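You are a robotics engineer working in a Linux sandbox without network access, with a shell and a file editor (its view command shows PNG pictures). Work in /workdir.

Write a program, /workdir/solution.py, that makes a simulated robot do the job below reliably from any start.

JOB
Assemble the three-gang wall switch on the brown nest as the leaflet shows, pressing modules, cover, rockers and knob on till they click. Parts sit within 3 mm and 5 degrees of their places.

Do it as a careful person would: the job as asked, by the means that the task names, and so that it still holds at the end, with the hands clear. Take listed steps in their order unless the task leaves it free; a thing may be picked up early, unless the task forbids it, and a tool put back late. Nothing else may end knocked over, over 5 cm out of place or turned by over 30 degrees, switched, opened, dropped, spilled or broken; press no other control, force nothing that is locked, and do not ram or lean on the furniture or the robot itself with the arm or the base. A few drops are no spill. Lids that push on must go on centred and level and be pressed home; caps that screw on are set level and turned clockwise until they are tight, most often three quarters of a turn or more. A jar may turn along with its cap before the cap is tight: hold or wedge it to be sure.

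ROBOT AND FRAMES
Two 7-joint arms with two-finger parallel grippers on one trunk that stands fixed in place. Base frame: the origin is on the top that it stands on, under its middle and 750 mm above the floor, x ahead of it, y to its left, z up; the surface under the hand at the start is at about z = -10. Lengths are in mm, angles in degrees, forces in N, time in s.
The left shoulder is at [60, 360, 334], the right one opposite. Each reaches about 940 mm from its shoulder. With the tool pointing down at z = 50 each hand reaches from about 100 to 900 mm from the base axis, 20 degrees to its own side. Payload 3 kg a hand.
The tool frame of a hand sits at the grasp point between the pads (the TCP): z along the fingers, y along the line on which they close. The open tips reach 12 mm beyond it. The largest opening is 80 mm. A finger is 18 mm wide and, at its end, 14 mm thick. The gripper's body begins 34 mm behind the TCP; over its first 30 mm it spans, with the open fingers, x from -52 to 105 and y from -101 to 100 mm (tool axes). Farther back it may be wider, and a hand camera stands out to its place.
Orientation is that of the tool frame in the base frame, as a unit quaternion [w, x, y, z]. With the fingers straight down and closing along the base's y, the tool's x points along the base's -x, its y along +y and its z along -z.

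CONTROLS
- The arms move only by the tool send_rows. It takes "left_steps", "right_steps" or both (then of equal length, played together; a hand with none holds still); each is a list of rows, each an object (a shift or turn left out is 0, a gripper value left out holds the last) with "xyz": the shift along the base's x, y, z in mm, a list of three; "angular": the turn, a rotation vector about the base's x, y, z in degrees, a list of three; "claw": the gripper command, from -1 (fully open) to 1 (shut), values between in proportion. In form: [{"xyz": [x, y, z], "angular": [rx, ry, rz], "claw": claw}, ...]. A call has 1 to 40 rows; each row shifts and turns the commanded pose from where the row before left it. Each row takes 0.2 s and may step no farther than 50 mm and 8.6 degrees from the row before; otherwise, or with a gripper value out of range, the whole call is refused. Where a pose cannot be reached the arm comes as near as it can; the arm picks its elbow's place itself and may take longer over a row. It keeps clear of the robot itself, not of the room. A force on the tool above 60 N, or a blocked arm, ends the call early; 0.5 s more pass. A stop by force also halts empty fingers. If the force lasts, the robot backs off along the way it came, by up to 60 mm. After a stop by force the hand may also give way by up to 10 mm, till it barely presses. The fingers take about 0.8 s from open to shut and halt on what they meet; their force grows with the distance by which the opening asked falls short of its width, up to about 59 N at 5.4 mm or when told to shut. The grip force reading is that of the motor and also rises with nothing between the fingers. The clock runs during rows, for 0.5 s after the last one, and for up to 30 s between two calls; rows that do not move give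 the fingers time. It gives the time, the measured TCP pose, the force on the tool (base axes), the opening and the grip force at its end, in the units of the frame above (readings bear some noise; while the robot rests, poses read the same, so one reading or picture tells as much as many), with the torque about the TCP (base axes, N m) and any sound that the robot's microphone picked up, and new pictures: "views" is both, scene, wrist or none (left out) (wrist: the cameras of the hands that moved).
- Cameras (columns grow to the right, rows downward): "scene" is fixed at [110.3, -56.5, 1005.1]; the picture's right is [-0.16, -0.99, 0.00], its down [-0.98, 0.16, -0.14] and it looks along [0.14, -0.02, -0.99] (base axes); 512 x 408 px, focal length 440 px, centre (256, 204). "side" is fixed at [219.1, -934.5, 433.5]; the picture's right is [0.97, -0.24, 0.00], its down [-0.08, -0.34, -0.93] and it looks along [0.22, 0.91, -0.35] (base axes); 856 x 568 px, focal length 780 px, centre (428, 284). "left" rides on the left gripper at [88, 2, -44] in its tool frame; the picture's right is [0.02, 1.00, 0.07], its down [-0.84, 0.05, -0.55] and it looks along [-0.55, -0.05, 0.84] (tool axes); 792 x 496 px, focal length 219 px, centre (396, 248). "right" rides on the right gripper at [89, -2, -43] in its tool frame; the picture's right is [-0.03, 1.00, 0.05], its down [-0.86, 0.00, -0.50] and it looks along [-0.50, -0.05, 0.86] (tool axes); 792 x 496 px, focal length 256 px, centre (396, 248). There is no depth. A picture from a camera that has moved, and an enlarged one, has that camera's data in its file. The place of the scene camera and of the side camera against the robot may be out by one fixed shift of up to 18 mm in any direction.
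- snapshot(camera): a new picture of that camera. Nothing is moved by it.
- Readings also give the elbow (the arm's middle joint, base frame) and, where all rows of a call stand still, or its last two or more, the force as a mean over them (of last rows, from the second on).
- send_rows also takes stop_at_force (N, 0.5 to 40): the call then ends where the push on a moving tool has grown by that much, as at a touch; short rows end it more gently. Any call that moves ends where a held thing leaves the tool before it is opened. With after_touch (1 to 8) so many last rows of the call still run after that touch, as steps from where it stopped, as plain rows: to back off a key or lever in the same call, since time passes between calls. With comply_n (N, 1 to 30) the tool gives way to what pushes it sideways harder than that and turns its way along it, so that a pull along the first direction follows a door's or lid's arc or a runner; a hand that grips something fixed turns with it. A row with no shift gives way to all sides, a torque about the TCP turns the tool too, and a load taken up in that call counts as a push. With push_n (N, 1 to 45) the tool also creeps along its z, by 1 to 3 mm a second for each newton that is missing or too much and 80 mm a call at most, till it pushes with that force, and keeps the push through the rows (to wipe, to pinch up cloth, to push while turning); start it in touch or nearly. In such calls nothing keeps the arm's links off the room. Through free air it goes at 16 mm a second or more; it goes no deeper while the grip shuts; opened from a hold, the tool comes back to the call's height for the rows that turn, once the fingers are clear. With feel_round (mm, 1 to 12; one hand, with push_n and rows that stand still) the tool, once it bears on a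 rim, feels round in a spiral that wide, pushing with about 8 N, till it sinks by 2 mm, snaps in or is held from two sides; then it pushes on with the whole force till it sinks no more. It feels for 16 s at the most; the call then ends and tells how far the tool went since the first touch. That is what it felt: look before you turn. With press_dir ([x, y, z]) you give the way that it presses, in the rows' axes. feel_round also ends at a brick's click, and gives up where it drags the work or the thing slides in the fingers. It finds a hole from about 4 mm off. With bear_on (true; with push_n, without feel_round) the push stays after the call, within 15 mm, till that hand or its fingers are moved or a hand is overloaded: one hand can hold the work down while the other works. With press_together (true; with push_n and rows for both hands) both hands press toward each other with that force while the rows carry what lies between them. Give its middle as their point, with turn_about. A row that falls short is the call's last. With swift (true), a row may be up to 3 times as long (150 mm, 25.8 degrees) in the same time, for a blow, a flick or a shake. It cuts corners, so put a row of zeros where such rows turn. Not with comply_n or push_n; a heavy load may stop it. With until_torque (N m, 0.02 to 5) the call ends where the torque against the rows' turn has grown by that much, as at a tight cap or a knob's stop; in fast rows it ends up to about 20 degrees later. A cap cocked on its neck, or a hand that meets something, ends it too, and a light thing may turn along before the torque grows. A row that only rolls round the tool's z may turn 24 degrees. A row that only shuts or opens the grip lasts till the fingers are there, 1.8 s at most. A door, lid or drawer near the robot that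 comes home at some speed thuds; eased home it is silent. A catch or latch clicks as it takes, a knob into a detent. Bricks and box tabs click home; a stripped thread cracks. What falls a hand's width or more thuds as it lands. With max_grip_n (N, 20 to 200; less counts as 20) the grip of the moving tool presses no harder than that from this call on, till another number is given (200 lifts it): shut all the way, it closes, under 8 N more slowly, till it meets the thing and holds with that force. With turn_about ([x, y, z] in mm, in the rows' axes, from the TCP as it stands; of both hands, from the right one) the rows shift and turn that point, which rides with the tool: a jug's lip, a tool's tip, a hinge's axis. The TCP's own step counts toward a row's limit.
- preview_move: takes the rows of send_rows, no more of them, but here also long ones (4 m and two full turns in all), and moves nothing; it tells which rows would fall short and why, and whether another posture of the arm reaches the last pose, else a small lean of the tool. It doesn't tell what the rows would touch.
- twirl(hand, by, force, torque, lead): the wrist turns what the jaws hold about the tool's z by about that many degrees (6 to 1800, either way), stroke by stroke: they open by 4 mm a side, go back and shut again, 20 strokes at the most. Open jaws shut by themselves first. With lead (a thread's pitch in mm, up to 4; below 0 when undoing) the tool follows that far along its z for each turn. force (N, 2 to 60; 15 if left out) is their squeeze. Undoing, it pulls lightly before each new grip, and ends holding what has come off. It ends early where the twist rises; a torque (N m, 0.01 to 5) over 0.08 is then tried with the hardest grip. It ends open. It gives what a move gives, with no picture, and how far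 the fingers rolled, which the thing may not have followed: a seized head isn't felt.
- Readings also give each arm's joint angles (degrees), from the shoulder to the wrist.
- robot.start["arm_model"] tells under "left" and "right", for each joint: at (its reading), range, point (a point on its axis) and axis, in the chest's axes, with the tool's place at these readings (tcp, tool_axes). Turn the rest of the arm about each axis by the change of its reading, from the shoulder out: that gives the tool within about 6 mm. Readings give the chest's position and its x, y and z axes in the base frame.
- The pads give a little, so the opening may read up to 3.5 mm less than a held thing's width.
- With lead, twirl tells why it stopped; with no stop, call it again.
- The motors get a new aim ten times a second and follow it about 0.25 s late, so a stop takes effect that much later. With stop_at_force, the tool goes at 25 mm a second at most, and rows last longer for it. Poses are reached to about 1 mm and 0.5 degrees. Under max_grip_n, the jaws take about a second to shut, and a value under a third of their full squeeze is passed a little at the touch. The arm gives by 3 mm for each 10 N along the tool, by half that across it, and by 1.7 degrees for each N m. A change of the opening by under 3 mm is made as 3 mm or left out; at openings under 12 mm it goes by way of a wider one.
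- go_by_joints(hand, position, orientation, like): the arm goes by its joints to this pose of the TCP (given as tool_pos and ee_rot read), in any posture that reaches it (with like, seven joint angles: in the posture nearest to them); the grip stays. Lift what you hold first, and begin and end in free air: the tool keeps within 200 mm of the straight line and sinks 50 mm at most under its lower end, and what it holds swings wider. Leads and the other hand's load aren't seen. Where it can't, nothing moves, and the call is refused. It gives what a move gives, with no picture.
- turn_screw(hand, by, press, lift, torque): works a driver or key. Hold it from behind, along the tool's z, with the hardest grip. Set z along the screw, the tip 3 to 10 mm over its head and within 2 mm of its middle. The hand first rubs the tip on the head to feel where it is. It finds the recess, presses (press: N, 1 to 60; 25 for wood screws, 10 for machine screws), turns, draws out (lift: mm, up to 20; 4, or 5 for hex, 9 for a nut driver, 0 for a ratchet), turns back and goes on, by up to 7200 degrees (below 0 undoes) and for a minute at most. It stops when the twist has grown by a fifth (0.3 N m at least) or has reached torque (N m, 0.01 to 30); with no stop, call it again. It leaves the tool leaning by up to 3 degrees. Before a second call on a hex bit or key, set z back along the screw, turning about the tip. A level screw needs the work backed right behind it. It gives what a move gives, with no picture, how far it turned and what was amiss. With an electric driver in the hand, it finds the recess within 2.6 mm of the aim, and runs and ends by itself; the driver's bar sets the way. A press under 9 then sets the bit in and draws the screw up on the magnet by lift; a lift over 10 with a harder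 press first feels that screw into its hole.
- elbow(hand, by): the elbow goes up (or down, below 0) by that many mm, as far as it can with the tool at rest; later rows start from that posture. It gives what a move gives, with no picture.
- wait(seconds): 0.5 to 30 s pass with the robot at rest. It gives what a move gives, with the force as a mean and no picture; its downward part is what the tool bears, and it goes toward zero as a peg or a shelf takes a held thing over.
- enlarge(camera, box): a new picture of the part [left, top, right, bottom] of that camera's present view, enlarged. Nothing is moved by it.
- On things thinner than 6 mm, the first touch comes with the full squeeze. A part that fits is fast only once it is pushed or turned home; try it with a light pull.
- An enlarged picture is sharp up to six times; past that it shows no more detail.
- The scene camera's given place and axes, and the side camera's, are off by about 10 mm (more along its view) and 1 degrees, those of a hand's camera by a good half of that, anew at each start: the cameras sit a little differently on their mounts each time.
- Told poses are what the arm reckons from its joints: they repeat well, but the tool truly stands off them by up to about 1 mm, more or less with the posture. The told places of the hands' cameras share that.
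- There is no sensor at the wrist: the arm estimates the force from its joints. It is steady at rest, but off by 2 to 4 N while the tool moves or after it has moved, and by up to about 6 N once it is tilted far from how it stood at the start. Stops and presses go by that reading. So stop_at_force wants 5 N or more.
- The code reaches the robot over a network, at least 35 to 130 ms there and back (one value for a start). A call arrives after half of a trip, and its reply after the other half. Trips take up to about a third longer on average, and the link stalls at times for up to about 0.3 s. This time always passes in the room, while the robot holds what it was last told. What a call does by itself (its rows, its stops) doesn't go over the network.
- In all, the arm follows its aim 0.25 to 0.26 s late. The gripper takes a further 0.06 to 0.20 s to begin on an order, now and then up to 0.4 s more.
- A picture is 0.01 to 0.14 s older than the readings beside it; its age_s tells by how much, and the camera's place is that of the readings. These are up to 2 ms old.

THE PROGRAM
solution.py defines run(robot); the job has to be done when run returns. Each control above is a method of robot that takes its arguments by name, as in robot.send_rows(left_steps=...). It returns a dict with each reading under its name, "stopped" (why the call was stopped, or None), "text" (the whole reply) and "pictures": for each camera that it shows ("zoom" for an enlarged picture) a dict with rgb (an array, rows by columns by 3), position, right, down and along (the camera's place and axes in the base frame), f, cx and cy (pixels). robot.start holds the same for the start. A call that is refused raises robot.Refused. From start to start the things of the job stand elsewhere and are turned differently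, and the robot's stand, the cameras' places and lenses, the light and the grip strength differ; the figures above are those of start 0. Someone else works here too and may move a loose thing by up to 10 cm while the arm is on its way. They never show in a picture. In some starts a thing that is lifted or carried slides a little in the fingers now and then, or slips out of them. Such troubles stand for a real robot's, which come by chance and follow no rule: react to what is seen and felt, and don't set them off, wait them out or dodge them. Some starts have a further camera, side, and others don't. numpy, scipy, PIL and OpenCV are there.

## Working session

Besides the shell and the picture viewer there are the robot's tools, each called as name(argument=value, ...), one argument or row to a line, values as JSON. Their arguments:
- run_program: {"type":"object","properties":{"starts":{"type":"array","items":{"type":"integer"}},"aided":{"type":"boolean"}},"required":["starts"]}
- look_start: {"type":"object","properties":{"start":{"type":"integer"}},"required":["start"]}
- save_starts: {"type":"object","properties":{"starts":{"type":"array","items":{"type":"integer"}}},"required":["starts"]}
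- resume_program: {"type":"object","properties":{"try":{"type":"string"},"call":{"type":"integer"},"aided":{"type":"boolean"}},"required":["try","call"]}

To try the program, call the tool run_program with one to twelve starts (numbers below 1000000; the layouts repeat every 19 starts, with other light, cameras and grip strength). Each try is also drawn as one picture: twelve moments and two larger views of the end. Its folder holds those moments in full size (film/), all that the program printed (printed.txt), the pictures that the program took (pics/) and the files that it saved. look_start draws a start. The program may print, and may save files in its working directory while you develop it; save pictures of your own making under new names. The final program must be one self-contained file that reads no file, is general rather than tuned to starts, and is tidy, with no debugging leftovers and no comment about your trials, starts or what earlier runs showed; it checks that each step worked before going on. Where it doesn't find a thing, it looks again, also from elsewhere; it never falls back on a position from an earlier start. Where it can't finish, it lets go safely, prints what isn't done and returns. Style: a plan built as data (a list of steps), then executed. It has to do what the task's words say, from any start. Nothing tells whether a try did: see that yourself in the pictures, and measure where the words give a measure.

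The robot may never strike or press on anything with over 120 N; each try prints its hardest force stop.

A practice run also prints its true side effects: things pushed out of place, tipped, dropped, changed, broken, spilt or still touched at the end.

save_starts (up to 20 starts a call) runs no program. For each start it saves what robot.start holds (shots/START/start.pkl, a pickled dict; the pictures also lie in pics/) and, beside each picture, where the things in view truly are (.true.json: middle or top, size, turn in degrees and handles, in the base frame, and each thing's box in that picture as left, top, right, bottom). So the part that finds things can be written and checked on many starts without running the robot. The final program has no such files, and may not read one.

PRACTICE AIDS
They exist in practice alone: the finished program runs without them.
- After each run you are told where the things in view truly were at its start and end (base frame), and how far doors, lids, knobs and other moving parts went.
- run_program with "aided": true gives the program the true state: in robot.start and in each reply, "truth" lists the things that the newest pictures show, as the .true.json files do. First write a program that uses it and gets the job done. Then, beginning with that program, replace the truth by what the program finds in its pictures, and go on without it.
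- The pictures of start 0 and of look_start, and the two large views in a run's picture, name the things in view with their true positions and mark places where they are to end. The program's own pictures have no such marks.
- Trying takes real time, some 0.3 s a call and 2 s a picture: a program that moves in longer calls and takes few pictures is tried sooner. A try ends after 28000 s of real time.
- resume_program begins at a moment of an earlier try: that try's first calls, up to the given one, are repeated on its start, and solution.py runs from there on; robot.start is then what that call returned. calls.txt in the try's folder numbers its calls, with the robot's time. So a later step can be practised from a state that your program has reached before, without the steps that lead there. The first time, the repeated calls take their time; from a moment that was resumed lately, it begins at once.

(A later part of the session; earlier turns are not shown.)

```bash
cd /workdir && cat src/i_scout.py
```

```text
# ----------------------------------------------------------------------------------------------
# Looking for things, and reading the leaflet
# ----------------------------------------------------------------------------------------------

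POSSIBLE, SURE, CERTAIN, PERFECT = 0.24, 0.38, 0.52, 0.7   # grades of how well edges and colours match
NEAR, FAR = 240, 450    # the camera's distance for a close look and for a search
FLAT, LOOSE = (7, 7, 1, 0.7, 0.7, 7, 0), (6, 6, 8, 13, 13, 13, 0)   # how far a fit may shift, turn and grow
LOOK_YAWS = (0, -50, 50, -100, 100)
OVERVIEWS = [pointing((380, y, 380), 0, 28) for y in (-460, -200, 60)]
STATIONS = [(340, -200), (340, 60), (340, -460), (340, 320), (200, -660), (520, -300), (520, 150),
            (150, -100), (150, 150), (450, -660), (300, 600)]

# Where the leaflet draws the three slots, left to right: the modules' tops and fronts in its
# third panel, and the finished switch from above.
MODULE_TOPS = np.array([(39.3, 218), (51.5, 214.5), (63.3, 210)])
MODULE_FRONTS = np.array([(34, 204.7), (45.7, 200.7), (57.3, 197.3)])
FROM_ABOVE = np.array([(136.7, 63.7), (151.3, 63.7), (166.3, 63.7)])
MODULE_LOOKS = {"light module": ((MODULE_TOPS, "black"), (MODULE_FRONTS, "black")),
                "dimmer module": ((MODULE_TOPS, "white"), (MODULE_FRONTS, "blue")),
                "heater module": ((MODULE_TOPS, "orange"), (MODULE_FRONTS, "orange"))}
CAP_LOOKS = {"white rocker": ((FROM_ABOVE + (0, 3.5), "white"), (FROM_ABOVE - (0, 3.5), "white")),
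             "red rocker": ((FROM_ABOVE + (0, 8), "red"), (FROM_ABOVE - (0, 8), "red")),
             "knob": ((FROM_ABOVE + (0, 2.5), "amber"), (FROM_ABOVE - (0, 2.5), "tan"))}


def on_leaflet(places):
    return apply(LEAFLET_FACE, np.insert(np.reshape(places, (-1, 2)).astype(float), 2, 0, 1))


def spot_leaflet(views, table):
    """The rough pose of the big white board that leans back, facing the robot."""
    inner = on_leaflet(lattice(np.linspace(-195, 195, 9), np.linspace(12, 260, 6)))
    outer = np.vstack([on_leaflet(lattice([-226, 226], np.linspace(12, 240, 6))),
                       on_leaflet(lattice(np.linspace(-195, 195, 9), [-20]))])
    points = np.vstack([inner, outer])
    weights = np.concatenate([np.full(len(inner), 1 / len(inner)), np.full(len(outer), -1 / len(outer))])
    pixels = lattice(*(np.arange(0.0, length, 4) for length in views[0].size))
    maps = [cv2.blur((likeness(view, pixels)["white"] - 0.5) * unexplained(view, pixels), (3, 3)) for view in views]
    tries = lattice(np.arange(250, 800, 25), np.arange(-600, 601, 25), np.arange(-140, -39, 10), [1.0]).reshape(-1, 4)
    random = np.random.default_rng(0)
    for scatter in (1, 0.5, 0.25, 0):
        flat = (points[:, 0] + 1j * points[:, 1]) * tries[:, 3:] * np.exp(1j * np.radians(tries[:, 2:3]))
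        world = np.stack([flat.real + tries[:, :1], flat.imag + tries[:, 1:2], table + points[:, 2] * tries[:, 3:]], -1)
        score = sum(ndimage.map_coordinates(white, np.moveaxis(view.project(world) / 4, -1, 0), order=0) @ weights
                    for white, view in zip(maps, views))
        tries = np.repeat(tries[np.argsort(-score)[:20]], 60, 0) + scatter * random.normal(0, [12, 12, 4, 0.04], (1200, 4))
    x, y, yaw, _ = tries.mean(0)
    return shift(x, y, table) @ turn(z=yaw)


def read_order(view, pose, looks):
    """Which of the named parts the leaflet shows in which slot, left to right; None if that is not clear."""
    slides = lattice(np.arange(-4, 5), np.arange(-4, 5)).reshape(-1, 1, 2)
    patch = lattice(np.linspace(-3, 3, 5), np.linspace(-1.5, 1.5, 5)).reshape(-1, 2)

    def match(place, colour):
        pixels = view.project(apply(pose, on_leaflet(place + slides + patch)))
        return likeness(view, pixels)[colour].reshape(len(slides), -1).mean(1)

    fits = {(name, slot): sum(match(places[slot], colour) for places, colour in marks)
            for name, marks in looks.items() for slot in range(3)}
    (best, order), (second, _), *_ = sorted(((sum(fits[name, slot] for slot, name in enumerate(order)).max(), order)
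                                             for order in itertools.permutations(looks)), reverse=True)
    return order if best > 2 and best > second + 0.3 else None


def best_of(fits):
    return max(fits, key=lambda fit: fit[0], default=(0, None))


def better(plain, other):
    """Of two fits, the plainer one unless the other matches clearly better."""
    return other if other[0] > max(1.15 * plain[0], SURE + 0.06) else plain


class Scout:
    """Keeps what is known of the bench in step with what the hands' cameras show."""

    def __init__(self, arms):
        self.arms, self.bench = arms, arms.bench
        self.overviews, self.searches = [], 0

    def view(self, but=None, points=None, margin=0.0):
        view = self.arms.active.look(points, margin)
        view.screens += self.bench.fixtures() + self.bench.plates + self.bench.small_things(but)
        return view

    def look_from(self, place, distance, yaws=LOOK_YAWS, tilts=(30, 45)):
        """Takes a camera to that distance from a place, looking down on it."""
        mount = self.arms.active.mount
        poses = [pointing(place, yaw, tilt) @ shift(*-apply(mount, [0, 0, distance])) for yaw in yaws for tilt in tilts]
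        self.arms.go_to_any(poses, np.linspace(0, 2, len(poses)))

    def survey(self):
        """Finds the leaflet and the bare mat from high over everything."""
        hand, bench, views = self.arms.active, self.bench, []
        for pose in OVERVIEWS:
            hand.move(pose, within=5)
            views.append(hand.look())
            bench.note_bare_mat(views[-1])
        self.overviews = views
        self.fit_leaflet(views, spot_leaflet(views, bench.table))

    def fit_leaflet(self, views, pose):
        leaflet = self.bench.leaflet
        pose = shift(z=self.bench.table - pose[2, 3]) @ rigid(pose)
        leaflet.pose, _ = max((fit_pose(views, leaflet.shape, pose @ grow(size), (18, 18, 0, 0, 0, 4, 4), 28)
                               for size in (0.93, 1.0, 1.07)), key=lambda fit: fit[1])
        self.bench.map_ground()

    def read_leaflet(self):
        """The modules and the parts that go on them, each from left to right."""
        leaflet = self.bench.leaflet
        for across, tilt in ((0, -10), (70, -5), (-50, -15), (110, 0)):
            place = apply(leaflet.pose, [across, 0, 0]) + [0, 0, 350]
            self.arms.go_to_any([pointing(place, heading(leaflet.pose[:3, 1]) + yaw, tilt) for yaw in (0, -20, 20)],
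                                np.array([0, 2, 2]))
            hand = self.arms.active
            self.fit_leaflet([*self.overviews, hand.look(apply(leaflet.pose, leaflet.shape.points), 25)], leaflet.pose)
            modules, caps = (read_order(hand.look(apply(leaflet.pose, on_leaflet(places)), 25), leaflet.pose, looks)
                             for places, looks in ((MODULE_TOPS, MODULE_LOOKS), (FROM_ABOVE, CAP_LOOKS)))
            if modules and caps and modules.index("dimmer module") == caps.index("knob"):
                return modules, caps
        raise Trouble("the leaflet could not be read")

    def judge(self, view, thing, poses, spread, reach):
        """The best fit from any of these poses, graded by its edges, its colours and whether it rests on something."""
        fits = [fit_pose([view], thing.shape, pose, spread, reach) for pose in poses]
        if spread == LOOSE:
            fits += [fit_pose([view], thing.shape, pose, spread, reach / 2) for pose, _ in fits]
        relief = self.bench.relief(thing)

        def grounded(pose):
            points = apply(pose, thing.shape.edge_samples[0])
            amiss = max(self.bench.table - points[:, 2].min(), relief.headroom(points, 4) - max(thing.levels))
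            return np.clip(1.5 - amiss / 6, 0, 1)

        return best_of((quality * agreement(view, thing.shape, pose) * grounded(pose), pose) for pose, quality in fits)

    def likely(self, view, thing, poses, slack, count):
        """A few unlike ones of these poses, slid to where they match the view's colours best."""
        matches = sorted(match_colours(view, thing.shape, poses, slack, 0.2), key=lambda match: -match[0])
        chosen = []
        for score, pose in matches:
            if len(chosen) < count and score > max(0.38, 0.8 * matches[0][0]) and all(
                    norm(turn_between(rigid(pose), rigid(other))) > 20 or abs(pose[2, 3] - other[2, 3]) > 5
                    for other in chosen):
                chosen.append(pose)
        return chosen

    def recognise(self, thing, place):
        """The likeliest pose of a thing that shows in front of a place, with how well it matches."""
        bench, shape = self.bench, thing.shape
        slack = 0.5 * shape.radius + 4
        view = self.view(thing, place[None], 1.2 * shape.radius + slack)
        ray = np.array([view.on_level(view.project(place), bench.table + rise) for rise in range(70, 7, -2)])
        perch = ray[np.argmax(bench.relief(thing).headroom(ray[:, None], 2) < 9)]
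        places = [view.on_level(view.project(place), ray[-1, 2] + level * bench.size) for level in thing.levels]
        places += [perch] if perch[2] > ray[-1, 2] + 3 else []
        poses = [shape.resting(turn(z=yaw) @ turn(x=x, y=y) @ grow(bench.size), place, place[2] - 8)
                 for place in places for x, y in thing.rests
                 for yaw in range(0, 360 // thing.folds if (x + y) % 180 == 0 else 360, 12)]
        spread = (4, 4, 0, 0, 0, 10, 7) if thing is bench.nest else (4, 4, 0.7, 0, 0, 10, 1)
        best = self.judge(view, thing, self.likely(view, thing, poses, slack, 8), spread, 4 + shape.radius / 10)
        if best[0] < CERTAIN and thing.last_place is not None:
            attitudes = [turn(*vector) for vector in Rotation.random(1200, 0).as_rotvec(degrees=True)]
            poses = [shift(*perch) @ each @ grow(bench.size) @ shift(*-shape.middle) for each in attitudes]
            best = better(best, self.judge(view, thing, self.likely(view, thing, poses, slack, 14), LOOSE, 7))
        return best

    def search_here(self, things, centre, reach, enough):
        """Looks for the things within reach of a place that the camera has in view.

        Returns those that it may have seen but that do not match well enough, each with its place.
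        """
        bench, view, matches = self.bench, self.view(), []
        bench.note_bare_mat(view)
        places = lattice(*(np.arange(-reach, reach, 2.0) + mid for mid in centre[:2]), [bench.table + 12])[:, :, 0]
        pixels = view.project(places)
        seen = likeness(view, pixels)
        for thing in things:
            clear = cv2.erode(unexplained(view, pixels).astype(np.float32), disc(1))
            cells = []
            for colour in thing.badge:
                found = patches(seen[colour] * clear, (1 - seen["mat"]) * clear, thing.shape.radius / 2)
                cells += [cell for cell in found[:3] if all(norm(np.subtract(cell, other)) > 4 for other in cells)]
            for cell in cells:
                score, pose = self.recognise(thing, places[cell])
                matches += [(score, thing, pose)] if score > POSSIBLE else []
                if score > PERFECT:
                    view.screens.append((thing.shape, pose))
                    break
        taken, doubts = [], []
        for score, thing, pose in sorted(matches, key=lambda match: -match[0]):
            spot = view.on_level(view.project(apply(pose, thing.shape.middle)), bench.table + 10)
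            if thing.pose is None and all(norm(spot - other) > 20 for other in taken):
                if score > enough:
                    thing.pose = pose if thing.folds > 1 else bench.facing_front(pose)
                    thing.last_place = thing.middle
                    taken.append(spot)
                else:
                    doubts.append((thing, spot))
        return doubts

    def find(self, *wanted):
        """Looks for those things whose poses are not known, first near where they were, then all over the bench."""
        self.searches += 1
        yaws = np.roll(LOOK_YAWS, self.searches)
        lookouts = [([thing], thing.last_place, distance, yaws + spin)
                    for thing in wanted if thing.last_place is not None
                    for distance, spin in ((NEAR, 0), (NEAR + 90, 180), (NEAR - 40, 90))]
        lookouts += [(wanted, station, FAR, LOOK_YAWS) for station in STATIONS]
        while lookouts:
            sought, place, distance, yaws = lookouts.pop(0)
            if any(thing.pose is None for thing in sought):
                with suppress(Trouble):
                    self.look_from([*place[:2], self.bench.table], distance, yaws)
                    doubts = self.search_here([thing for thing in wanted if thing.pose is None],
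                                              place, 0.7 * distance, CERTAIN if distance == FAR else SURE)
                    lookouts[:0] = [([thing], spot, NEAR, LOOK_YAWS) for thing, spot in doubts if distance == FAR]

    def check(self, thing):
        """Measures a thing anew from close by; forgets its pose if it is not there."""
        view = self.view(thing, apply(thing.pose, thing.shape.points), 12)
        poses = [rigid(thing.pose) @ grow(self.bench.size)]
        score, pose = better(*(self.judge(view, thing, poses, spread, 9) for spread in (FLAT, LOOSE)))
        thing.last_place = thing.middle
        thing.pose = pose if score > SURE else None
        return thing.pose is not None

    def view_of_work(self, part, pose):
        """A close view of the nest's top and of a part that is supposed to be at this pose."""
        top = apply(self.bench.nest.pose, outline(80, 80, GRID_TOP))
        view = self.view(part, np.vstack([top, apply(pose, part.shape.points)]), 6)
        view.screens.append((part.shape, pose))
        return view

    def follow_work(self, view):
        """Moves the nest and the parts fitted so far to where this view shows them."""
        nest = self.bench.nest
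        built = [thing for thing in self.bench.things.values() if thing.seated] or [nest]
        sights = [(view, thing.shape, lambda by, place=inv(nest.pose) @ thing.pose: nudge(nest.pose, by) @ place)
                  for thing in built]
        change, quality = align(sights, (3, 3, 2, 0, 0, 2, 0), 4)
        if quality < 0.35:
            raise Trouble("the work on the nest does not look as it should")
        correction = nudge(nest.pose, change) @ inv(nest.pose)
        for thing in {nest, *built}:
            thing.pose = correction @ thing.pose
```

```bash
cd /workdir && cat src/j_job.py z_debug.py; cat dl.sh; ls runs
```

```text
# ----------------------------------------------------------------------------------------------
# The job
# ----------------------------------------------------------------------------------------------

COVER_SEAT, ROCKER_SEAT, KNOB_SEAT = GRID_TOP - 3.9, GRID_TOP + 5, GRID_TOP + 10.75
ROUNDS, PRESSES = 24, 3
LIGHT_PUSH, FULL_PUSH = 18, 49


@dataclass(frozen=True)
class Step:
    part: str
    slot: int       # -1 is left, 1 is right
    height: float   # of the part's seat over the nest's foot
    entry: float    # how far over its seat the part begins to engage
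    slant: float = 5.0      # how far it may lean and still go home under a push
    hooks: bool = False     # whether it goes on with one edge first
    clicks: bool = True


def make_plan(modules, caps):
    """The leaflet's steps, given the modules and the parts on them from left to right."""
    return [Step("grid frame", 0, BAR_TOP, 5, clicks=False),
            *(Step(modules[slot + 1], slot, GRID_TOP, 18.2, slant=16) for slot in (0, 1, -1)),
            Step("cover frame", 0, COVER_SEAT, 10, hooks=True),
            *(Step(name, caps.index(name) - 1, ROCKER_SEAT, 5) for name in ("red rocker", "white rocker")),
            Step("knob", caps.index("knob") - 1, KNOB_SEAT, 9, slant=10)]


@dataclass
class Load:
    hold: np.ndarray    # the tool's pose in the held part's frame
    width: float
    origin: np.ndarray  # where the part lay


class Job:
    def __init__(self, robot):
        self.link = Link(robot)
        self.arms = Arms(self.link)
        self.bench, self.scout, self.planner = self.arms.bench, Scout(self.arms), Planner(self.arms)
        self.load = None

    def get_ready(self):
        """Calibrates the cameras high over the bench, maps it and feels for the table's height."""
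        for hand in self.arms.hands:
            hand.move(shift(-30, 0, 390 - hand.pose[2, 3]) @ hand.pose, within=5)
        for hand in self.arms.hands:
            for yaw in (0, 30, -30):
                hand.move(pointing(hand.shoulder + [340, 0, 46], yaw, 55), within=5)
                if hand.calibrate():
                    break
            else:
                raise Trouble(f"the {hand.side} camera does not show its fingers")
        self.arms.left.move(self.arms.left.parking, within=5)
        self.scout.survey()
        self.feel_table()

    def feel_table(self):
        bench = self.bench
        room = VOXEL * ndimage.distance_transform_edt(bench.bare)
        cost = norm(COARSE_PLACES - [350, -100]) + 10 * np.maximum(60 - room, 0)
        spots = COARSE_PLACES.reshape(-1, 2)[np.argsort(cost, None)[:600:20]]
        self.arms.go_to_any([pointing((*spot, bench.table + TIP + 50)) for spot in spots], np.linspace(0, 2, len(spots)))
        hand = self.arms.active
        hand.move(shift(z=-32) @ hand.pose)
        if not hand.feel_toward([shift(z=-40) @ hand.pose], 2, 6):
            raise Trouble("the table was not felt")
        bench.table = hand.pose[2, 3] - TIP - 0.4
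        hand.rise(50)

    def find_things(self):
        """Finds the nest and by it the size of things, then all parts and the stand under the grid."""
        bench, scout, nest = self.bench, self.scout, self.bench.nest
        scout.find(nest)
        if nest.pose is None:
            raise Trouble("the nest was not found")
        bench.map_ground()
        scout.look_from(nest.middle, 230, tilts=(20, 35))
        view = scout.view(nest, apply(nest.pose, nest.shape.points), 10)
        _, nest.pose = scout.judge(view, nest, [nest.pose], (6, 6, 0, 0, 0, 3, 3), 8)
        bench.size = size_of(nest.pose)
        scout.find(*bench.things.values())
        grid, stand = bench.things["grid frame"], bench.stand
        if grid.pose is not None and grid.pose[2, 3] > bench.table + STAND_TOP / 2:
            under = grid.pose @ shift(z=-STAND_TOP)
            scout.look_from(grid.middle, NEAR)
            view = scout.view(stand, apply(under, stand.shape.points), 15)
            stand.pose, _ = fit_pose([view], stand.shape, under, (11, 11, 0, 0, 0, 9, 0), 13)
        bench.map_ground()

    def seat(self, step):
        return rigid(self.bench.nest.pose @ shift(step.slot * SLOT_PITCH, 0, step.height))

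    def lies_within(self, step, beside, over, turned):
        """Whether the part lies no farther than that beside its seat and over it, and is turned no more."""
        part, seat = self.bench.things[step.part], self.seat(step)
        offset = apply(inv(seat), part.pose[:3, 3])
        return (norm(offset[:2]) < beside and abs(offset[2]) < over
                and norm(turn_between(part.nearest_alike(seat, part.pose), rigid(part.pose))) < turned)

    def carry_out(self, step):
        """Brings the part to its seat and presses it home, going by what is seen and heard after each action."""
        part, presses = self.bench.things[step.part], 0
        self.link.clicks = 0
        for _ in range(ROUNDS):
            self.scout.find(part)
            if part.pose is None:
                raise Trouble(f"the {part.name} was not found")
            silent = step.clicks and not self.link.clicks
            home = self.lies_within(step, 4, 3.5, 10) if self.link.clicks else self.lies_within(step, 2, 2.5, 4)
            if home and (not silent or presses == PRESSES):
                part.pose, part.seated = self.seat(step) @ grow(self.bench.size), True
                if silent:
                    print(f"The {part.name} sits in its place, but no click was heard.")
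                return
            try:
                if presses < PRESSES and self.lies_within(step, 5, step.entry + 1, step.slant):
                    presses += 1
                    self.press(part, step)
                else:
                    presses = 0
                    self.bring(part, step)
            except Trouble as trouble:
                print(f"{part.name}: {trouble}; trying again")
                self.let_go(part)
        raise Trouble(f"the {part.name} could not be fitted")

    def bring(self, part, step):
        move = self.reach_for(part, self.seat(step))
        self.pick(part, move)
        self.carry(part, move.goal)
        if move.to_seat:
            self.insert(part, step)
            self.release(part)
            self.inspect(part, step)
        else:
            self.measure_hold(part, self.scout.view(part, apply(self.held_pose(), part.shape.points), 10))
            self.lower(move.goal)
            self.release(part)
            part.pose = self.planner.settled(part, part.pose)

    def reach_for(self, part, seat):
        """Brings a hand over the part, sees that it still lies there and returns the move to make."""
        for _ in range(4):
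            move = self.planner.next_move(part, seat)
            move.hand.set_opening(move.grip.width + 2 * PLAY)
            before = part.pose
            if not self.scout.check(part):
                raise Trouble("it is not where it was")
            part.pose = part.nearest_alike(part.pose, before)
            if apart(rigid(before), rigid(part.pose)) < 4:
                return replace(move, take=rigid(part.pose) @ move.grip.hold)
        raise Trouble("it cannot be measured well")

    def pick(self, part, move):
        hand = move.hand
        over = shift(z=apply(part.pose, part.shape.points)[:, 2].max() + TIP + 6 - move.take[2, 3]) @ move.take
        hand.move(over)
        hand.line_up(over, [(0, 0, 0)], 0.5)
        if hand.feel_toward([shift(z=move.take[2, 3] - hand.pose[2, 3]) @ hand.pose], 4, 7):
            if hand.pose[2, 3] > move.take[2, 3] + max(move.grip.bite - 0.5, 2):
                raise Trouble("the fingers met something")
        hand.set_opening(0)
        if not -3.5 < hand.opening - move.grip.width < 3.5:
            raise Trouble(f"the fingers closed to {hand.opening:.0f} mm instead of {move.grip.width:.0f}")
        miss = apply(inv(move.take), hand.pose[:3, 3]) * [1, 0, 1]
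        self.load = Load(move.grip.hold @ shift(*miss), hand.opening, rigid(part.pose))
        part.pose = None

    def held_pose(self):
        return self.arms.active.pose @ inv(self.load.hold) @ grow(self.bench.size)

    def carry(self, part, goal):
        hold, size = self.load.hold, self.bench.size
        hover = hover_height(part, goal, size, self.bench.relief())
        if not self.arms.go(self.arms.active, goal @ hold, hover, [load_points(part, hold, size)]):
            raise Trouble("there is no way to carry it")

    def measure_hold(self, part, view):
        """Sees how the part sits in the fingers."""
        hand, hold = self.arms.active, self.load.hold
        tool, held = view.pose @ inv(hand.mount), inv(hold) @ grow(self.bench.size)
        change, quality = align([(view, part.shape, lambda by: tool @ nudge(np.eye(4), by) @ held)],
                                (7, 0.4, 7, 3, 12, 2, 0), 9)
        if quality < 0.35 or hand.opening < self.load.width - 3:
            raise Trouble("it does not show in the fingers")
        self.load.hold = inv(part.nearest_alike(rigid(nudge(np.eye(4), change) @ held), inv(hold)))

    def aim(self, part, step):
        """Lines the held part up over its seat, by views that show both.

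        Returns the seat and how far over it the part must be let go for the fingers to stay clear.
        """
        hand = self.arms.active
        for look in range(5):
            view = self.scout.view_of_work(part, self.held_pose())
            self.measure_hold(part, view)
            self.scout.follow_work(view)
            seat = part.nearest_alike(self.seat(step), self.held_pose())
            gap = release_gaps((seat @ self.load.hold)[None], self.load.width, self.bench.relief())[0]
            over = shift(z=max(step.entry * self.bench.size, gap) + 2.5) @ seat @ self.load.hold
            if look and apart(over, hand.pose) < 1.5:
                break
            hand.move(shift(z=max(hand.pose[2, 3] - over[2, 3], 0)) @ over, pace=10)
            if hand.feel_toward([over], 4, 8):
                hand.rise(6)
        hand.line_up(over, apply(inv(self.load.hold), 0.7 * part.shape.points * [1, 1, 0]), 0.25)
        return seat, gap

    def insert(self, part, step):
        """Sets the held part in as deep as the fingers allow; aims anew if it comes down beside its seat."""
        hand = self.arms.active
        for _ in range(4):
            seat, gap = self.aim(part, step)
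            if step.hooks:
                self.hook_on(shift(z=step.entry * self.bench.size) @ seat)
            floor = (seat @ self.load.hold)[2, 3] + gap - step.hooks
            hand.push_down(LIGHT_PUSH, floor)
            if not self.link.clicks and hand.pose[2, 3] > floor + 2.5:
                self.measure_hold(part, self.scout.view_of_work(part, self.held_pose()))
            if self.link.clicks or norm((self.held_pose() - seat)[:2, 3]) < 2.5:
                return
            hand.rise(15)
        raise Trouble("it does not go in")

    def hook_on(self, level):
        """Dips the held frame's far edge behind the modules and draws it against them, so the near edge clears them."""
        hold = self.load.hold
        far = -np.copysign(1, hold[1, 3])
        dipped = shift(y=-far * WINDOW / 2) @ turn(x=-far * 4) @ shift(y=far * WINDOW / 2)
        stages = (shift(0, 1.5 * far, 2.5), shift(y=1.5 * far) @ dipped, shift(y=-1.8 * far) @ dipped,
                  shift(0, -1.5 * far, -2))
        self.arms.active.feel_toward([level @ stage @ hold for stage in stages], 0.8, 14)

    def lower(self, goal):
        """Lowers the held part straight down till it touches or is level with its goal."""
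        hand = self.arms.active
        hand.feel_toward([shift(z=(goal @ self.load.hold)[2, 3] - hand.pose[2, 3]) @ hand.pose], 2, 9)

    def release(self, part):
        hand = self.arms.active
        part.pose = self.held_pose()
        hand.set_opening(self.load.width + 2 * PLAY)
        part.last_place, self.load = part.middle, None
        hand.rise(30)

    def inspect(self, part, step):
        """Sees how the part lies on its seat; forgets its pose if it is not there."""
        seat = part.nearest_alike(self.seat(step) @ grow(self.bench.size), part.pose)
        view = self.scout.view_of_work(part, shift(z=3) @ seat)
        level = [fit_pose([view], part.shape, seat, (2, 2, 4, 0, 0, 2, 0), 4)]
        askew = [fit_pose([view], part.shape, pose, (3, 3, 6, 8, 8, 3, 0), 6)
                 for pose in (seat, shift(z=step.entry / 2) @ seat, part.pose)]
        quality, pose = better(*(best_of(fit[::-1] for fit in fits) for fits in (level, askew)))
        part.pose = pose if quality > 0.4 else None
        self.scout.follow_work(view)

    def press(self, part, step):
        """Sets the fingertips on the part, draws it straight and presses harder and harder till it clicks."""
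        bench, seat = self.bench, self.seat(step)
        others, alone = bench.relief(part), Relief(bench.ground.copy())
        raise_map(alone.maps[0], part.shape, seat @ grow(bench.size))
        options = []
        for (rank, push), yaw, side in itertools.product(enumerate(part.pushes), (0, 180), (-1, 1)):
            fingers = finger_points(push.opening * bench.size)
            tool = seat @ pointing((side * push.offset, 0, 0), push.yaw + yaw)
            tool = shift(z=-alone.headroom(apply(tool, fingers), 0)) @ tool
            if others.headroom(apply(tool, fingers), 0) > 0.3:
                options.append((tool, push.opening * bench.size, 2 * rank))
        tools, openings, ranks = zip(*options)
        index = self.arms.go_to_any(tools, np.array(ranks), step.entry + 16)
        hand, tool = self.arms.active, tools[index]
        hand.set_opening(openings[index])
        tips = apply(tool, [0, 0, TIP])
        amiss = apply(rigid(part.nearest_alike(part.pose, seat)) @ inv(seat), tips) - tips
        over = shift(z=7) @ shift(*amiss) @ tool
        hand.feel_toward([over], 4, 6)
        hand.line_up(over, [(0, 0, 0)], 0.6)
        hand.push_down(FULL_PUSH if step.clicks else LIGHT_PUSH, tool[2, 3] - 4, -1.3 * amiss[:2])
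        hand.rise(45)
        self.inspect(part, step)

    def let_go(self, part):
        """Puts back what the hand still holds, and takes the fingers clear."""
        hand = self.arms.active
        if self.load is not None:
            hand.rise(15)
            if hand.opening > 3:
                with suppress(Trouble):
                    self.carry(part, self.load.origin)
                self.lower(self.load.origin)
                self.release(part)
            else:
                part.last_place, self.load = hand.pose[:3, 3], None
        if hand.pose[2, 3] < self.bench.table + 110:
            hand.set_opening(hand.opening + PLAY)
            hand.rise(20)


def run(robot):
    job = Job(robot)
    try:
        job.get_ready()
        plan = make_plan(*job.scout.read_leaflet())
        job.find_things()
        for step in plan:
            job.carry_out(step)
    except Trouble as trouble:
        left = [name for name, thing in job.bench.things.items() if thing.pinches and not thing.seated]
        print(f"Stopped because {trouble}. Not fitted: {', '.join(left)}.")
    with suppress(Trouble):
        job.arms.park()



# ---- debug tail (not part of the final program)
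import pickle as _pk, time as _tm, builtins as _bi, traceback as _tb
np.set_printoptions(precision=1,suppress=True,linewidth=200)
_T0=_tm.time();_F=open('debug.txt','w');_V=[];_FITS=[];_J=[];_SUM=[];_PF=[0]
def _log(*a): _bi.print('%4.0f'%(_tm.time()-_T0),*a,file=_F,flush=True)
def print(*a): _log('PRINT',*a);_SUM.append('!'+(lambda t:'SLIP' if 'left the tool' in t else t[:150] if t.startswith('Stopped') else t.split(': ',1)[-1].replace('; trying again','')[:70])(' '.join(map(str,a))))
def _wrap(owner,name,after):
    f=owner[name] if isinstance(owner,dict) else getattr(owner,name)
    def g(*a,**k):
        r=f(*a,**k);after(r,*a,**k);return r
    owner.__setitem__(name,g) if isinstance(owner,dict) else setattr(owner,name,g)
def _p(T): return 'None' if T is None else '%s yaw%.1f tilt%.1f'%(T[:3,3],heading(T[:3,1])-90,np.degrees(np.arccos(np.clip(rigid(T)[2,2],-1,1))))
def _tp(T): return '%s yaw%.0f tilt%.0f'%(T[:3,3],heading(T[:3,1])-90,np.degrees(np.arcsin(np.clip(T[2,0],-1,1))))
def _look(v,h,*a,**k): v.id=len(_V);_V.append(dict(jpg=cv2.imencode('.png',v.rgb)[1],pose=v.pose,focal=v.focal,centre=v.centre,cast=v.cast,mat=v.mat,tool=h.pose,width=h.opening,side=h.side))
_wrap(Hand,'look',_look)
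def _name(shape):
    for t in([*_J[0].bench.things.values(),_J[0].bench.stand,_J[0].bench.leaflet] if _J else []):
        if t.shape is shape: return t.name
    return ([k for k,v in globals().items() if v is shape and k[0]!='_']+['stand'])[0]
def _align(r,sights,spread,reach):
    v,sh,f=sights[-1];n=_name(sh)
    _FITS.append(dict(view=v.id,name=n,pose=f(r[0]),start=f(0*r[0]),q=r[1],screens=[(_name(s),p) for s,p in v.screens],spread=spread,reach=reach))
    if _tb.extract_stack(limit=4)[0].name!='judge': _log('   fit#%d v%d'%(len(_FITS)-1,v.id),n,'q%.2f'%r[1],r[0])
_wrap(globals(),'align',_align)
def _judge(r,s,v,t,poses,*a):
    k=[i for i in range(len(_FITS)-len(poses),len(_FITS)) if np.allclose(_FITS[i]['pose'],r[1])] if len(poses) else []
    _log('  judge',_tb.extract_stack(limit=3)[0].name,t.name,'v%d'%v.id,'%.2f'%r[0],*(['fit#%d q%.2f'%(k[0],_FITS[k[0]]['q']),_p(r[1]),'d',(r[1]-_FITS[k[0]]['start'])[:3,3]] if k else []))
_wrap(Scout,'judge',_judge)
def _call(r,s,c,**k):
    if c=='preview_move' and 'every row is in reach' not in r['text']: _log('  preview',r['text'][:260])
    if c in('send_rows','go_by_joints','elbow','wait'):
        h='left' if 'left_steps' in k or k.get('hand')=='left' else 'right';rows=k.get(h+'_steps',[]);o={a:b for a,b in k.items() if a not in(h+'_steps','max_grip_n')}
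        _log('   ',c[:4],h[0],len(rows),o or '','t%.0f'%r['clock'],r[h+'_tool_pos'],'F',r[h+'_ft_force'],'w',r[h+'_width'],('q %s'%np.round(r[h+'_joint angles']).astype(int)) if len(rows)>8 or not rows else '',r.get('heard') or '',('STOP '+r['stopped'][:120]) if r['stopped'] else '')
        if r.get('heard'): _SUM.append(str(r['heard'])+'%.0f'%max(_PF[-4:]))
        _PF.append(r[h+'_ft_force'][2])
_wrap(Link,'call',_call)
_wrap(Arms,'go',lambda r,a,h,p,*x:r or (_log('NOGO',h.side,_tp(p)),_SUM.append('nogo')))
_wrap(Hand,'swing',lambda r,h,w:r or (_log('NOSWING',h.side,w.round()),_SUM.append('noswing')))
_wrap(Job,'__init__',lambda r,j,*a:_J.append(j))
_wrap(Job,'feel_table',lambda r,j:_log('TABLE',j.bench.table))
_wrap(Job,'find_things',lambda r,j:(_log('SIZE',j.bench.size),_SUM.append('table %.1f size %.3f'%(j.bench.table,j.bench.size)),[_log('FOUND',t.name,_p(t.pose)) for t in j.bench.things.values()]))
_wrap(globals(),'read_order',lambda r,*a:(_log('ORDER',r),_SUM.append(''.join(n[0] for n in r or '?'))))
def _nm(r,s,part,seat,*a):
    m=r;_log('MOVE',part.name,m.hand.side,'seat' if m.to_seat else 'DETOUR','cost %.1f'%m.cost,'w%.0f'%m.grip.width,'take',_tp(m.take),'put',_tp(m.goal@m.grip.hold))
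_wrap(Planner,'next_move',_nm)
_wrap(Job,'pick',lambda r,j,p,m:_SUM.append(p.name[:4]+':'+m.hand.side[0].upper()+('' if m.to_seat else '~')))
_wrap(Hand,'push_down',lambda r,h,f,*a:h.link.clicks or f<30 or _SUM.append('NOCLICK'))
_wrap(Job,'carry_out',lambda r,j,s:_log('DONE',s.part))
_run=run
def run(robot):
    try: _run(robot)
    finally:
        b=_J[0].bench
        _pk.dump(dict(views=_V,fits=_FITS,ground=b.ground.astype(np.float16),table=b.table,size=b.size,nest=b.nest.pose,leaflet=b.leaflet.pose,stand=b.stand.pose),open('log.pkl','wb'))
        _bi.print(' '.join(k+('x%d'%n if n>1 else '') for k,n in((k,len(list(g))) for k,g in itertools.groupby(_SUM)))[:900],'| %.0f s'%(_tm.time()-_T0))
# compact log:  sh dl.sh RUN 'sedrange'
sed -n "$2p" runs/$1/debug.txt | grep -v -E "send . 1  t" | sed -E 's/row [0-9, ]+\(/(/; s/STOP stopped in row/STOP/; s/ \((left|right) hand\): the force on the tool changed.*//; s/ +/ /g; s/, /,/g; s/stop_at_force/saf/; s/[{}'"'"']//g; s/send //; s/ module//; s/judge //' | cut -c1-${3:-170}
002_start0
003_start0
004_start0
005_start0
005_start10
005_start15
005_start4
006_start1
006_start10
006_start11
006_start14
006_start19
006_start2
006_start29
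006_start3
006_start5
006_start6
007_start0
008_start0
009_start0
010_start0
011_start0
012_start0
013_start0
014_start0
015_start5
016_start2
016_start3
016_start7
017_start3
018_start2
018_start3
018_start7
019_start7
020_start7
021_start7
022_start7
023_start0
023_start2
023_start3
023_start5
024_start5
025_start0
025_start2
025_start3
025_start5
026_start1
026_start3
026_start4
026_start5
026_start6
026_start7
027_start0
028_start0
029_start33
030_start1
030_start3
030_start4
030_start5
030_start6
030_start8
```

```bash
cd /workdir && cat src/a_geom.py | sed -n 1,110p; grep -n -A3 NOSWING runs/030_start3/debug.txt | cut -c1-150 | head -60
```

```text
"""Assembles the three-gang wall switch on its nest, as the leaflet shows.

Lengths are in mm, angles in degrees, forces in N. A pose is a 4 x 4 matrix.
"""
import itertools
from contextlib import suppress
from dataclasses import dataclass, replace
from functools import cache, cached_property

import cv2
import numpy as np
from scipy import ndimage
from scipy.spatial import ConvexHull
from scipy.spatial.transform import Rotation

# ----------------------------------------------------------------------------------------------
# Poses and solids
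# ----------------------------------------------------------------------------------------------


def shift(x=0.0, y=0.0, z=0.0):
    pose = np.eye(4)
    pose[:3, 3] = x, y, z
    return pose


def turn(x=0.0, y=0.0, z=0.0):
    """The pose that turns by this rotation vector."""
    pose = np.eye(4)
    pose[:3, :3] = cv2.Rodrigues(np.radians([x, y, z]))[0]
    return pose


def grow(factor):
    return np.diag([factor, factor, factor, 1.0])


def frame(origin, axes):
    pose = shift(*origin)
    pose[:3, :3] = Rotation.from_matrix(np.transpose(axes)).as_matrix()
    return pose


inv = np.linalg.inv


def apply(pose, points):
    return np.asarray(points, float) @ pose[:3, :3].T + pose[:3, 3]


def apply_each(poses, points):
    return points @ poses[:, :3, :3].transpose(0, 2, 1) + poses[:, None, :3, 3]


def norm(vectors):
    return np.linalg.norm(vectors, axis=-1)


def turn_between(a, b):
    """The rotation vector, in base axes, that turns pose a into pose b."""
    return Rotation.from_matrix(b[:3, :3] @ a[:3, :3].T).as_rotvec(degrees=True)


def blend(a, b, share):
    pose = turn(*(share * turn_between(a, b))) @ a
    pose[:3, 3] = a[:3, 3] + share * (b[:3, 3] - a[:3, 3])
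    return pose


def nudge(pose, by):
    """The pose shifted by by[:3], turned in place by by[3:6] and grown by by[6] percent."""
    moved = turn(*by[3:6]) @ pose @ grow(1 + by[6] / 100)
    moved[:3, 3] = pose[:3, 3] + by[:3]
    return moved


def heading(vector):
    return np.degrees(np.arctan2(vector[1], vector[0]))


def size_of(pose):
    return norm(pose[:3, 0])


def rigid(pose):
    return pose @ grow(1 / size_of(pose))


def pointing(position, yaw=0.0, tilt=0.0):
    """A tool pose with the fingers down and the camera toward the robot; a tilt lifts the camera."""
    return shift(*position) @ turn(z=yaw) @ turn(y=180 + tilt)


def lattice(*axes):
    return np.stack(np.meshgrid(*axes, indexing="ij"), -1)


def disc(radius):
    return cv2.getStructuringElement(cv2.MORPH_ELLIPSE, (2 * round(radius) + 1,) * 2)


class Convex:
    """The convex hull of some points, with its face planes and its edges."""

    def __init__(self, points, colour=None):
        self.points, self.colour = np.array(points, float), colour
        hull = ConvexHull(self.points)
        self.planes = np.unique(hull.equations.round(5), axis=0)
        self.edges = []
        for face, neighbours in enumerate(hull.neighbors):
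142: 140 NOSWING right [[   4.    5.   30.  165. -137.   14. -205.]
143- [  65.   33.   -1.   97.  -25.  111.  -22.]]
144- 141     send r 3  t135 [262.0, -182.0, 106.7] F [-1.1, -0.6, -0.2] w 44.4   
145: 141 NOSWING right [[ -12.  -11.   46.  167. -130.   -1. -209.]
146- [  65.   46.   -1.   95.  -24.  101.  -17.]]
147- 141 NOGO right [348.9  14.6  32. ] yaw-269 tilt66
148- 141 PRINT dimmer module: there is no way to carry it; trying again
--
150: 142 NOSWING right [[ -15.  -16.   49.  167. -131.   -7. -206.]
151- [  26.   14.   11.  162. -146.   19. -192.]]
152- 143     send r 3  t137 [262.2, -181.4, 172.3] F [-1.5, -2.0, -1.8] w 44.4   
153: 143 NOSWING right [[ -17.  -32.   49.  165. -131.  -23. -205.]
154- [  26.    5.    9.  165. -139.   12. -201.]]
155- 144 NOGO right [ 262.  -181.9    6.4] yaw14 tilt-21
156- 151     send r 40 {'stop_at_force': 9} t146 [262.7, -182.1, 91.4] F [-0.1, -0.4, 0.8] w 44.4 q [ -27   -7   63  165 -139    2 -199]  
--
174: 182 NOSWING right [[  40.   13.  -15.  169.  -63.   -4. -105.]
175- [  28.  -20.    0.  130.    0.   70.  -95.]
176- [  59.   40.   -0.  112.   -0.   28.  -31.]]
177- 182 NOGO right [373.  160.    4.5] yaw90 tilt0
--
215: 227 NOSWING right [[  46.   12.    6.  152.  -24.   36. -195.]
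216- [  29.    5.   10.  153.  117.   53.   22.]]
217- 229     send r 3  t233 [286.4, -92.8, 106.6] F [-1.7, -0.5, -0.9] w 44.4   
218: 229 NOSWING right [[  45.    3.    9.  153.  -19.   43. -200.]
219- [  28.   15.    9.  150.  120.   55.   13.]]
220- 232     send r 6  t235 [286.4, -92.3, 257.5] F [0.3, 0.8, 0.6] w 44.4   
221- 243     go_b r 0 {'hand': 'right', 'position': [349.0635920201241, 5.562024318168596, 182.34056501853286], 'orientation': [-0.3877724835241672, 0
--
495: 503 NOSWING right [[-26.  12.  37. 163. 134. -10. 105.]
496- [ 50.  13.   1. 146.  -0.  21. -41.]]
497- 504     send r 3  t537 [272.6, -375.6, 104.9] F [-1.6, -0.9, -0.2] w 43.8   
498: 505 NOSWING right [[-71.   6.  72. 159. 164. -20.  65.]
499- [ 50.  11.   1. 147.  -0.  22. -41.]]
500- 505 NOGO right [348.7 -12.6  45. ] yaw-268 tilt0
501- 505 PRINT red rocker: there is no way to carry it; trying again
--
503: 506 NOSWING right [[-100.    6.  102.  159.  164.  -23.   64.]
504- [   2.  -20.    0.  130.    0.   70.   64.]
505- [ -15.   19.   -4.  159. -142.   -2.   -8.]]
506- 507     send r 3  t540 [271.5, -376.4, 169.5] F [0.4, 0.9, -0.5] w 43.8   
507: 507 NOSWING right [[-138.   14.  141.  159.  164.  -33.   65.]
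508- [   2.  -20.    0.  130.    0.   70.   64.]
509- [  15.   12.  -32.  161. -140.  -10.   -8.]]
510- 507 NOGO right [ 271.4 -375.5    3.9] yaw-229 tilt0
--
529: 532 NOSWING right [[  12.   12.  -29.  162. -141.  -10. -188.]
530- [   2.   19.   43.  145.  -32.   25. -199.]]
531- 533     send r 3  t583 [270.7, -374.0, 104.6] F [-1.3, -0.5, -1.7] w 43.8   
532: 533 NOSWING right [[  60.    5.  -70.  159. -164.  -19. -157.]
533- [   0.   17.   45.  145.  -30.   25. -200.]]
534- 533 NOGO right [348.7 -12.1  45.1] yaw-88 tilt0
535- 533 PRINT red rocker: there is no way to carry it; trying again
--
556: 549 NOSWING right [[  15.   22.  -39.  156. -132.  -26.  -21.]
557- [  17.   14.   31.  152.    8.    8.  -52.]]
558- 550     send r 3  t610 [272.4, -377.0, 104.6] F [-1.5, -1.2, 0.8] w 43.8   
559: 550 NOSWING right [[  30.   14.  -50.  155. -148.  -31.   -2.]
560- [  15.   13.   33.  152.    9.    9.  -53.]]
561- 550 NOGO right [348.7 -12.7  46.1] yaw-268 tilt-12
```

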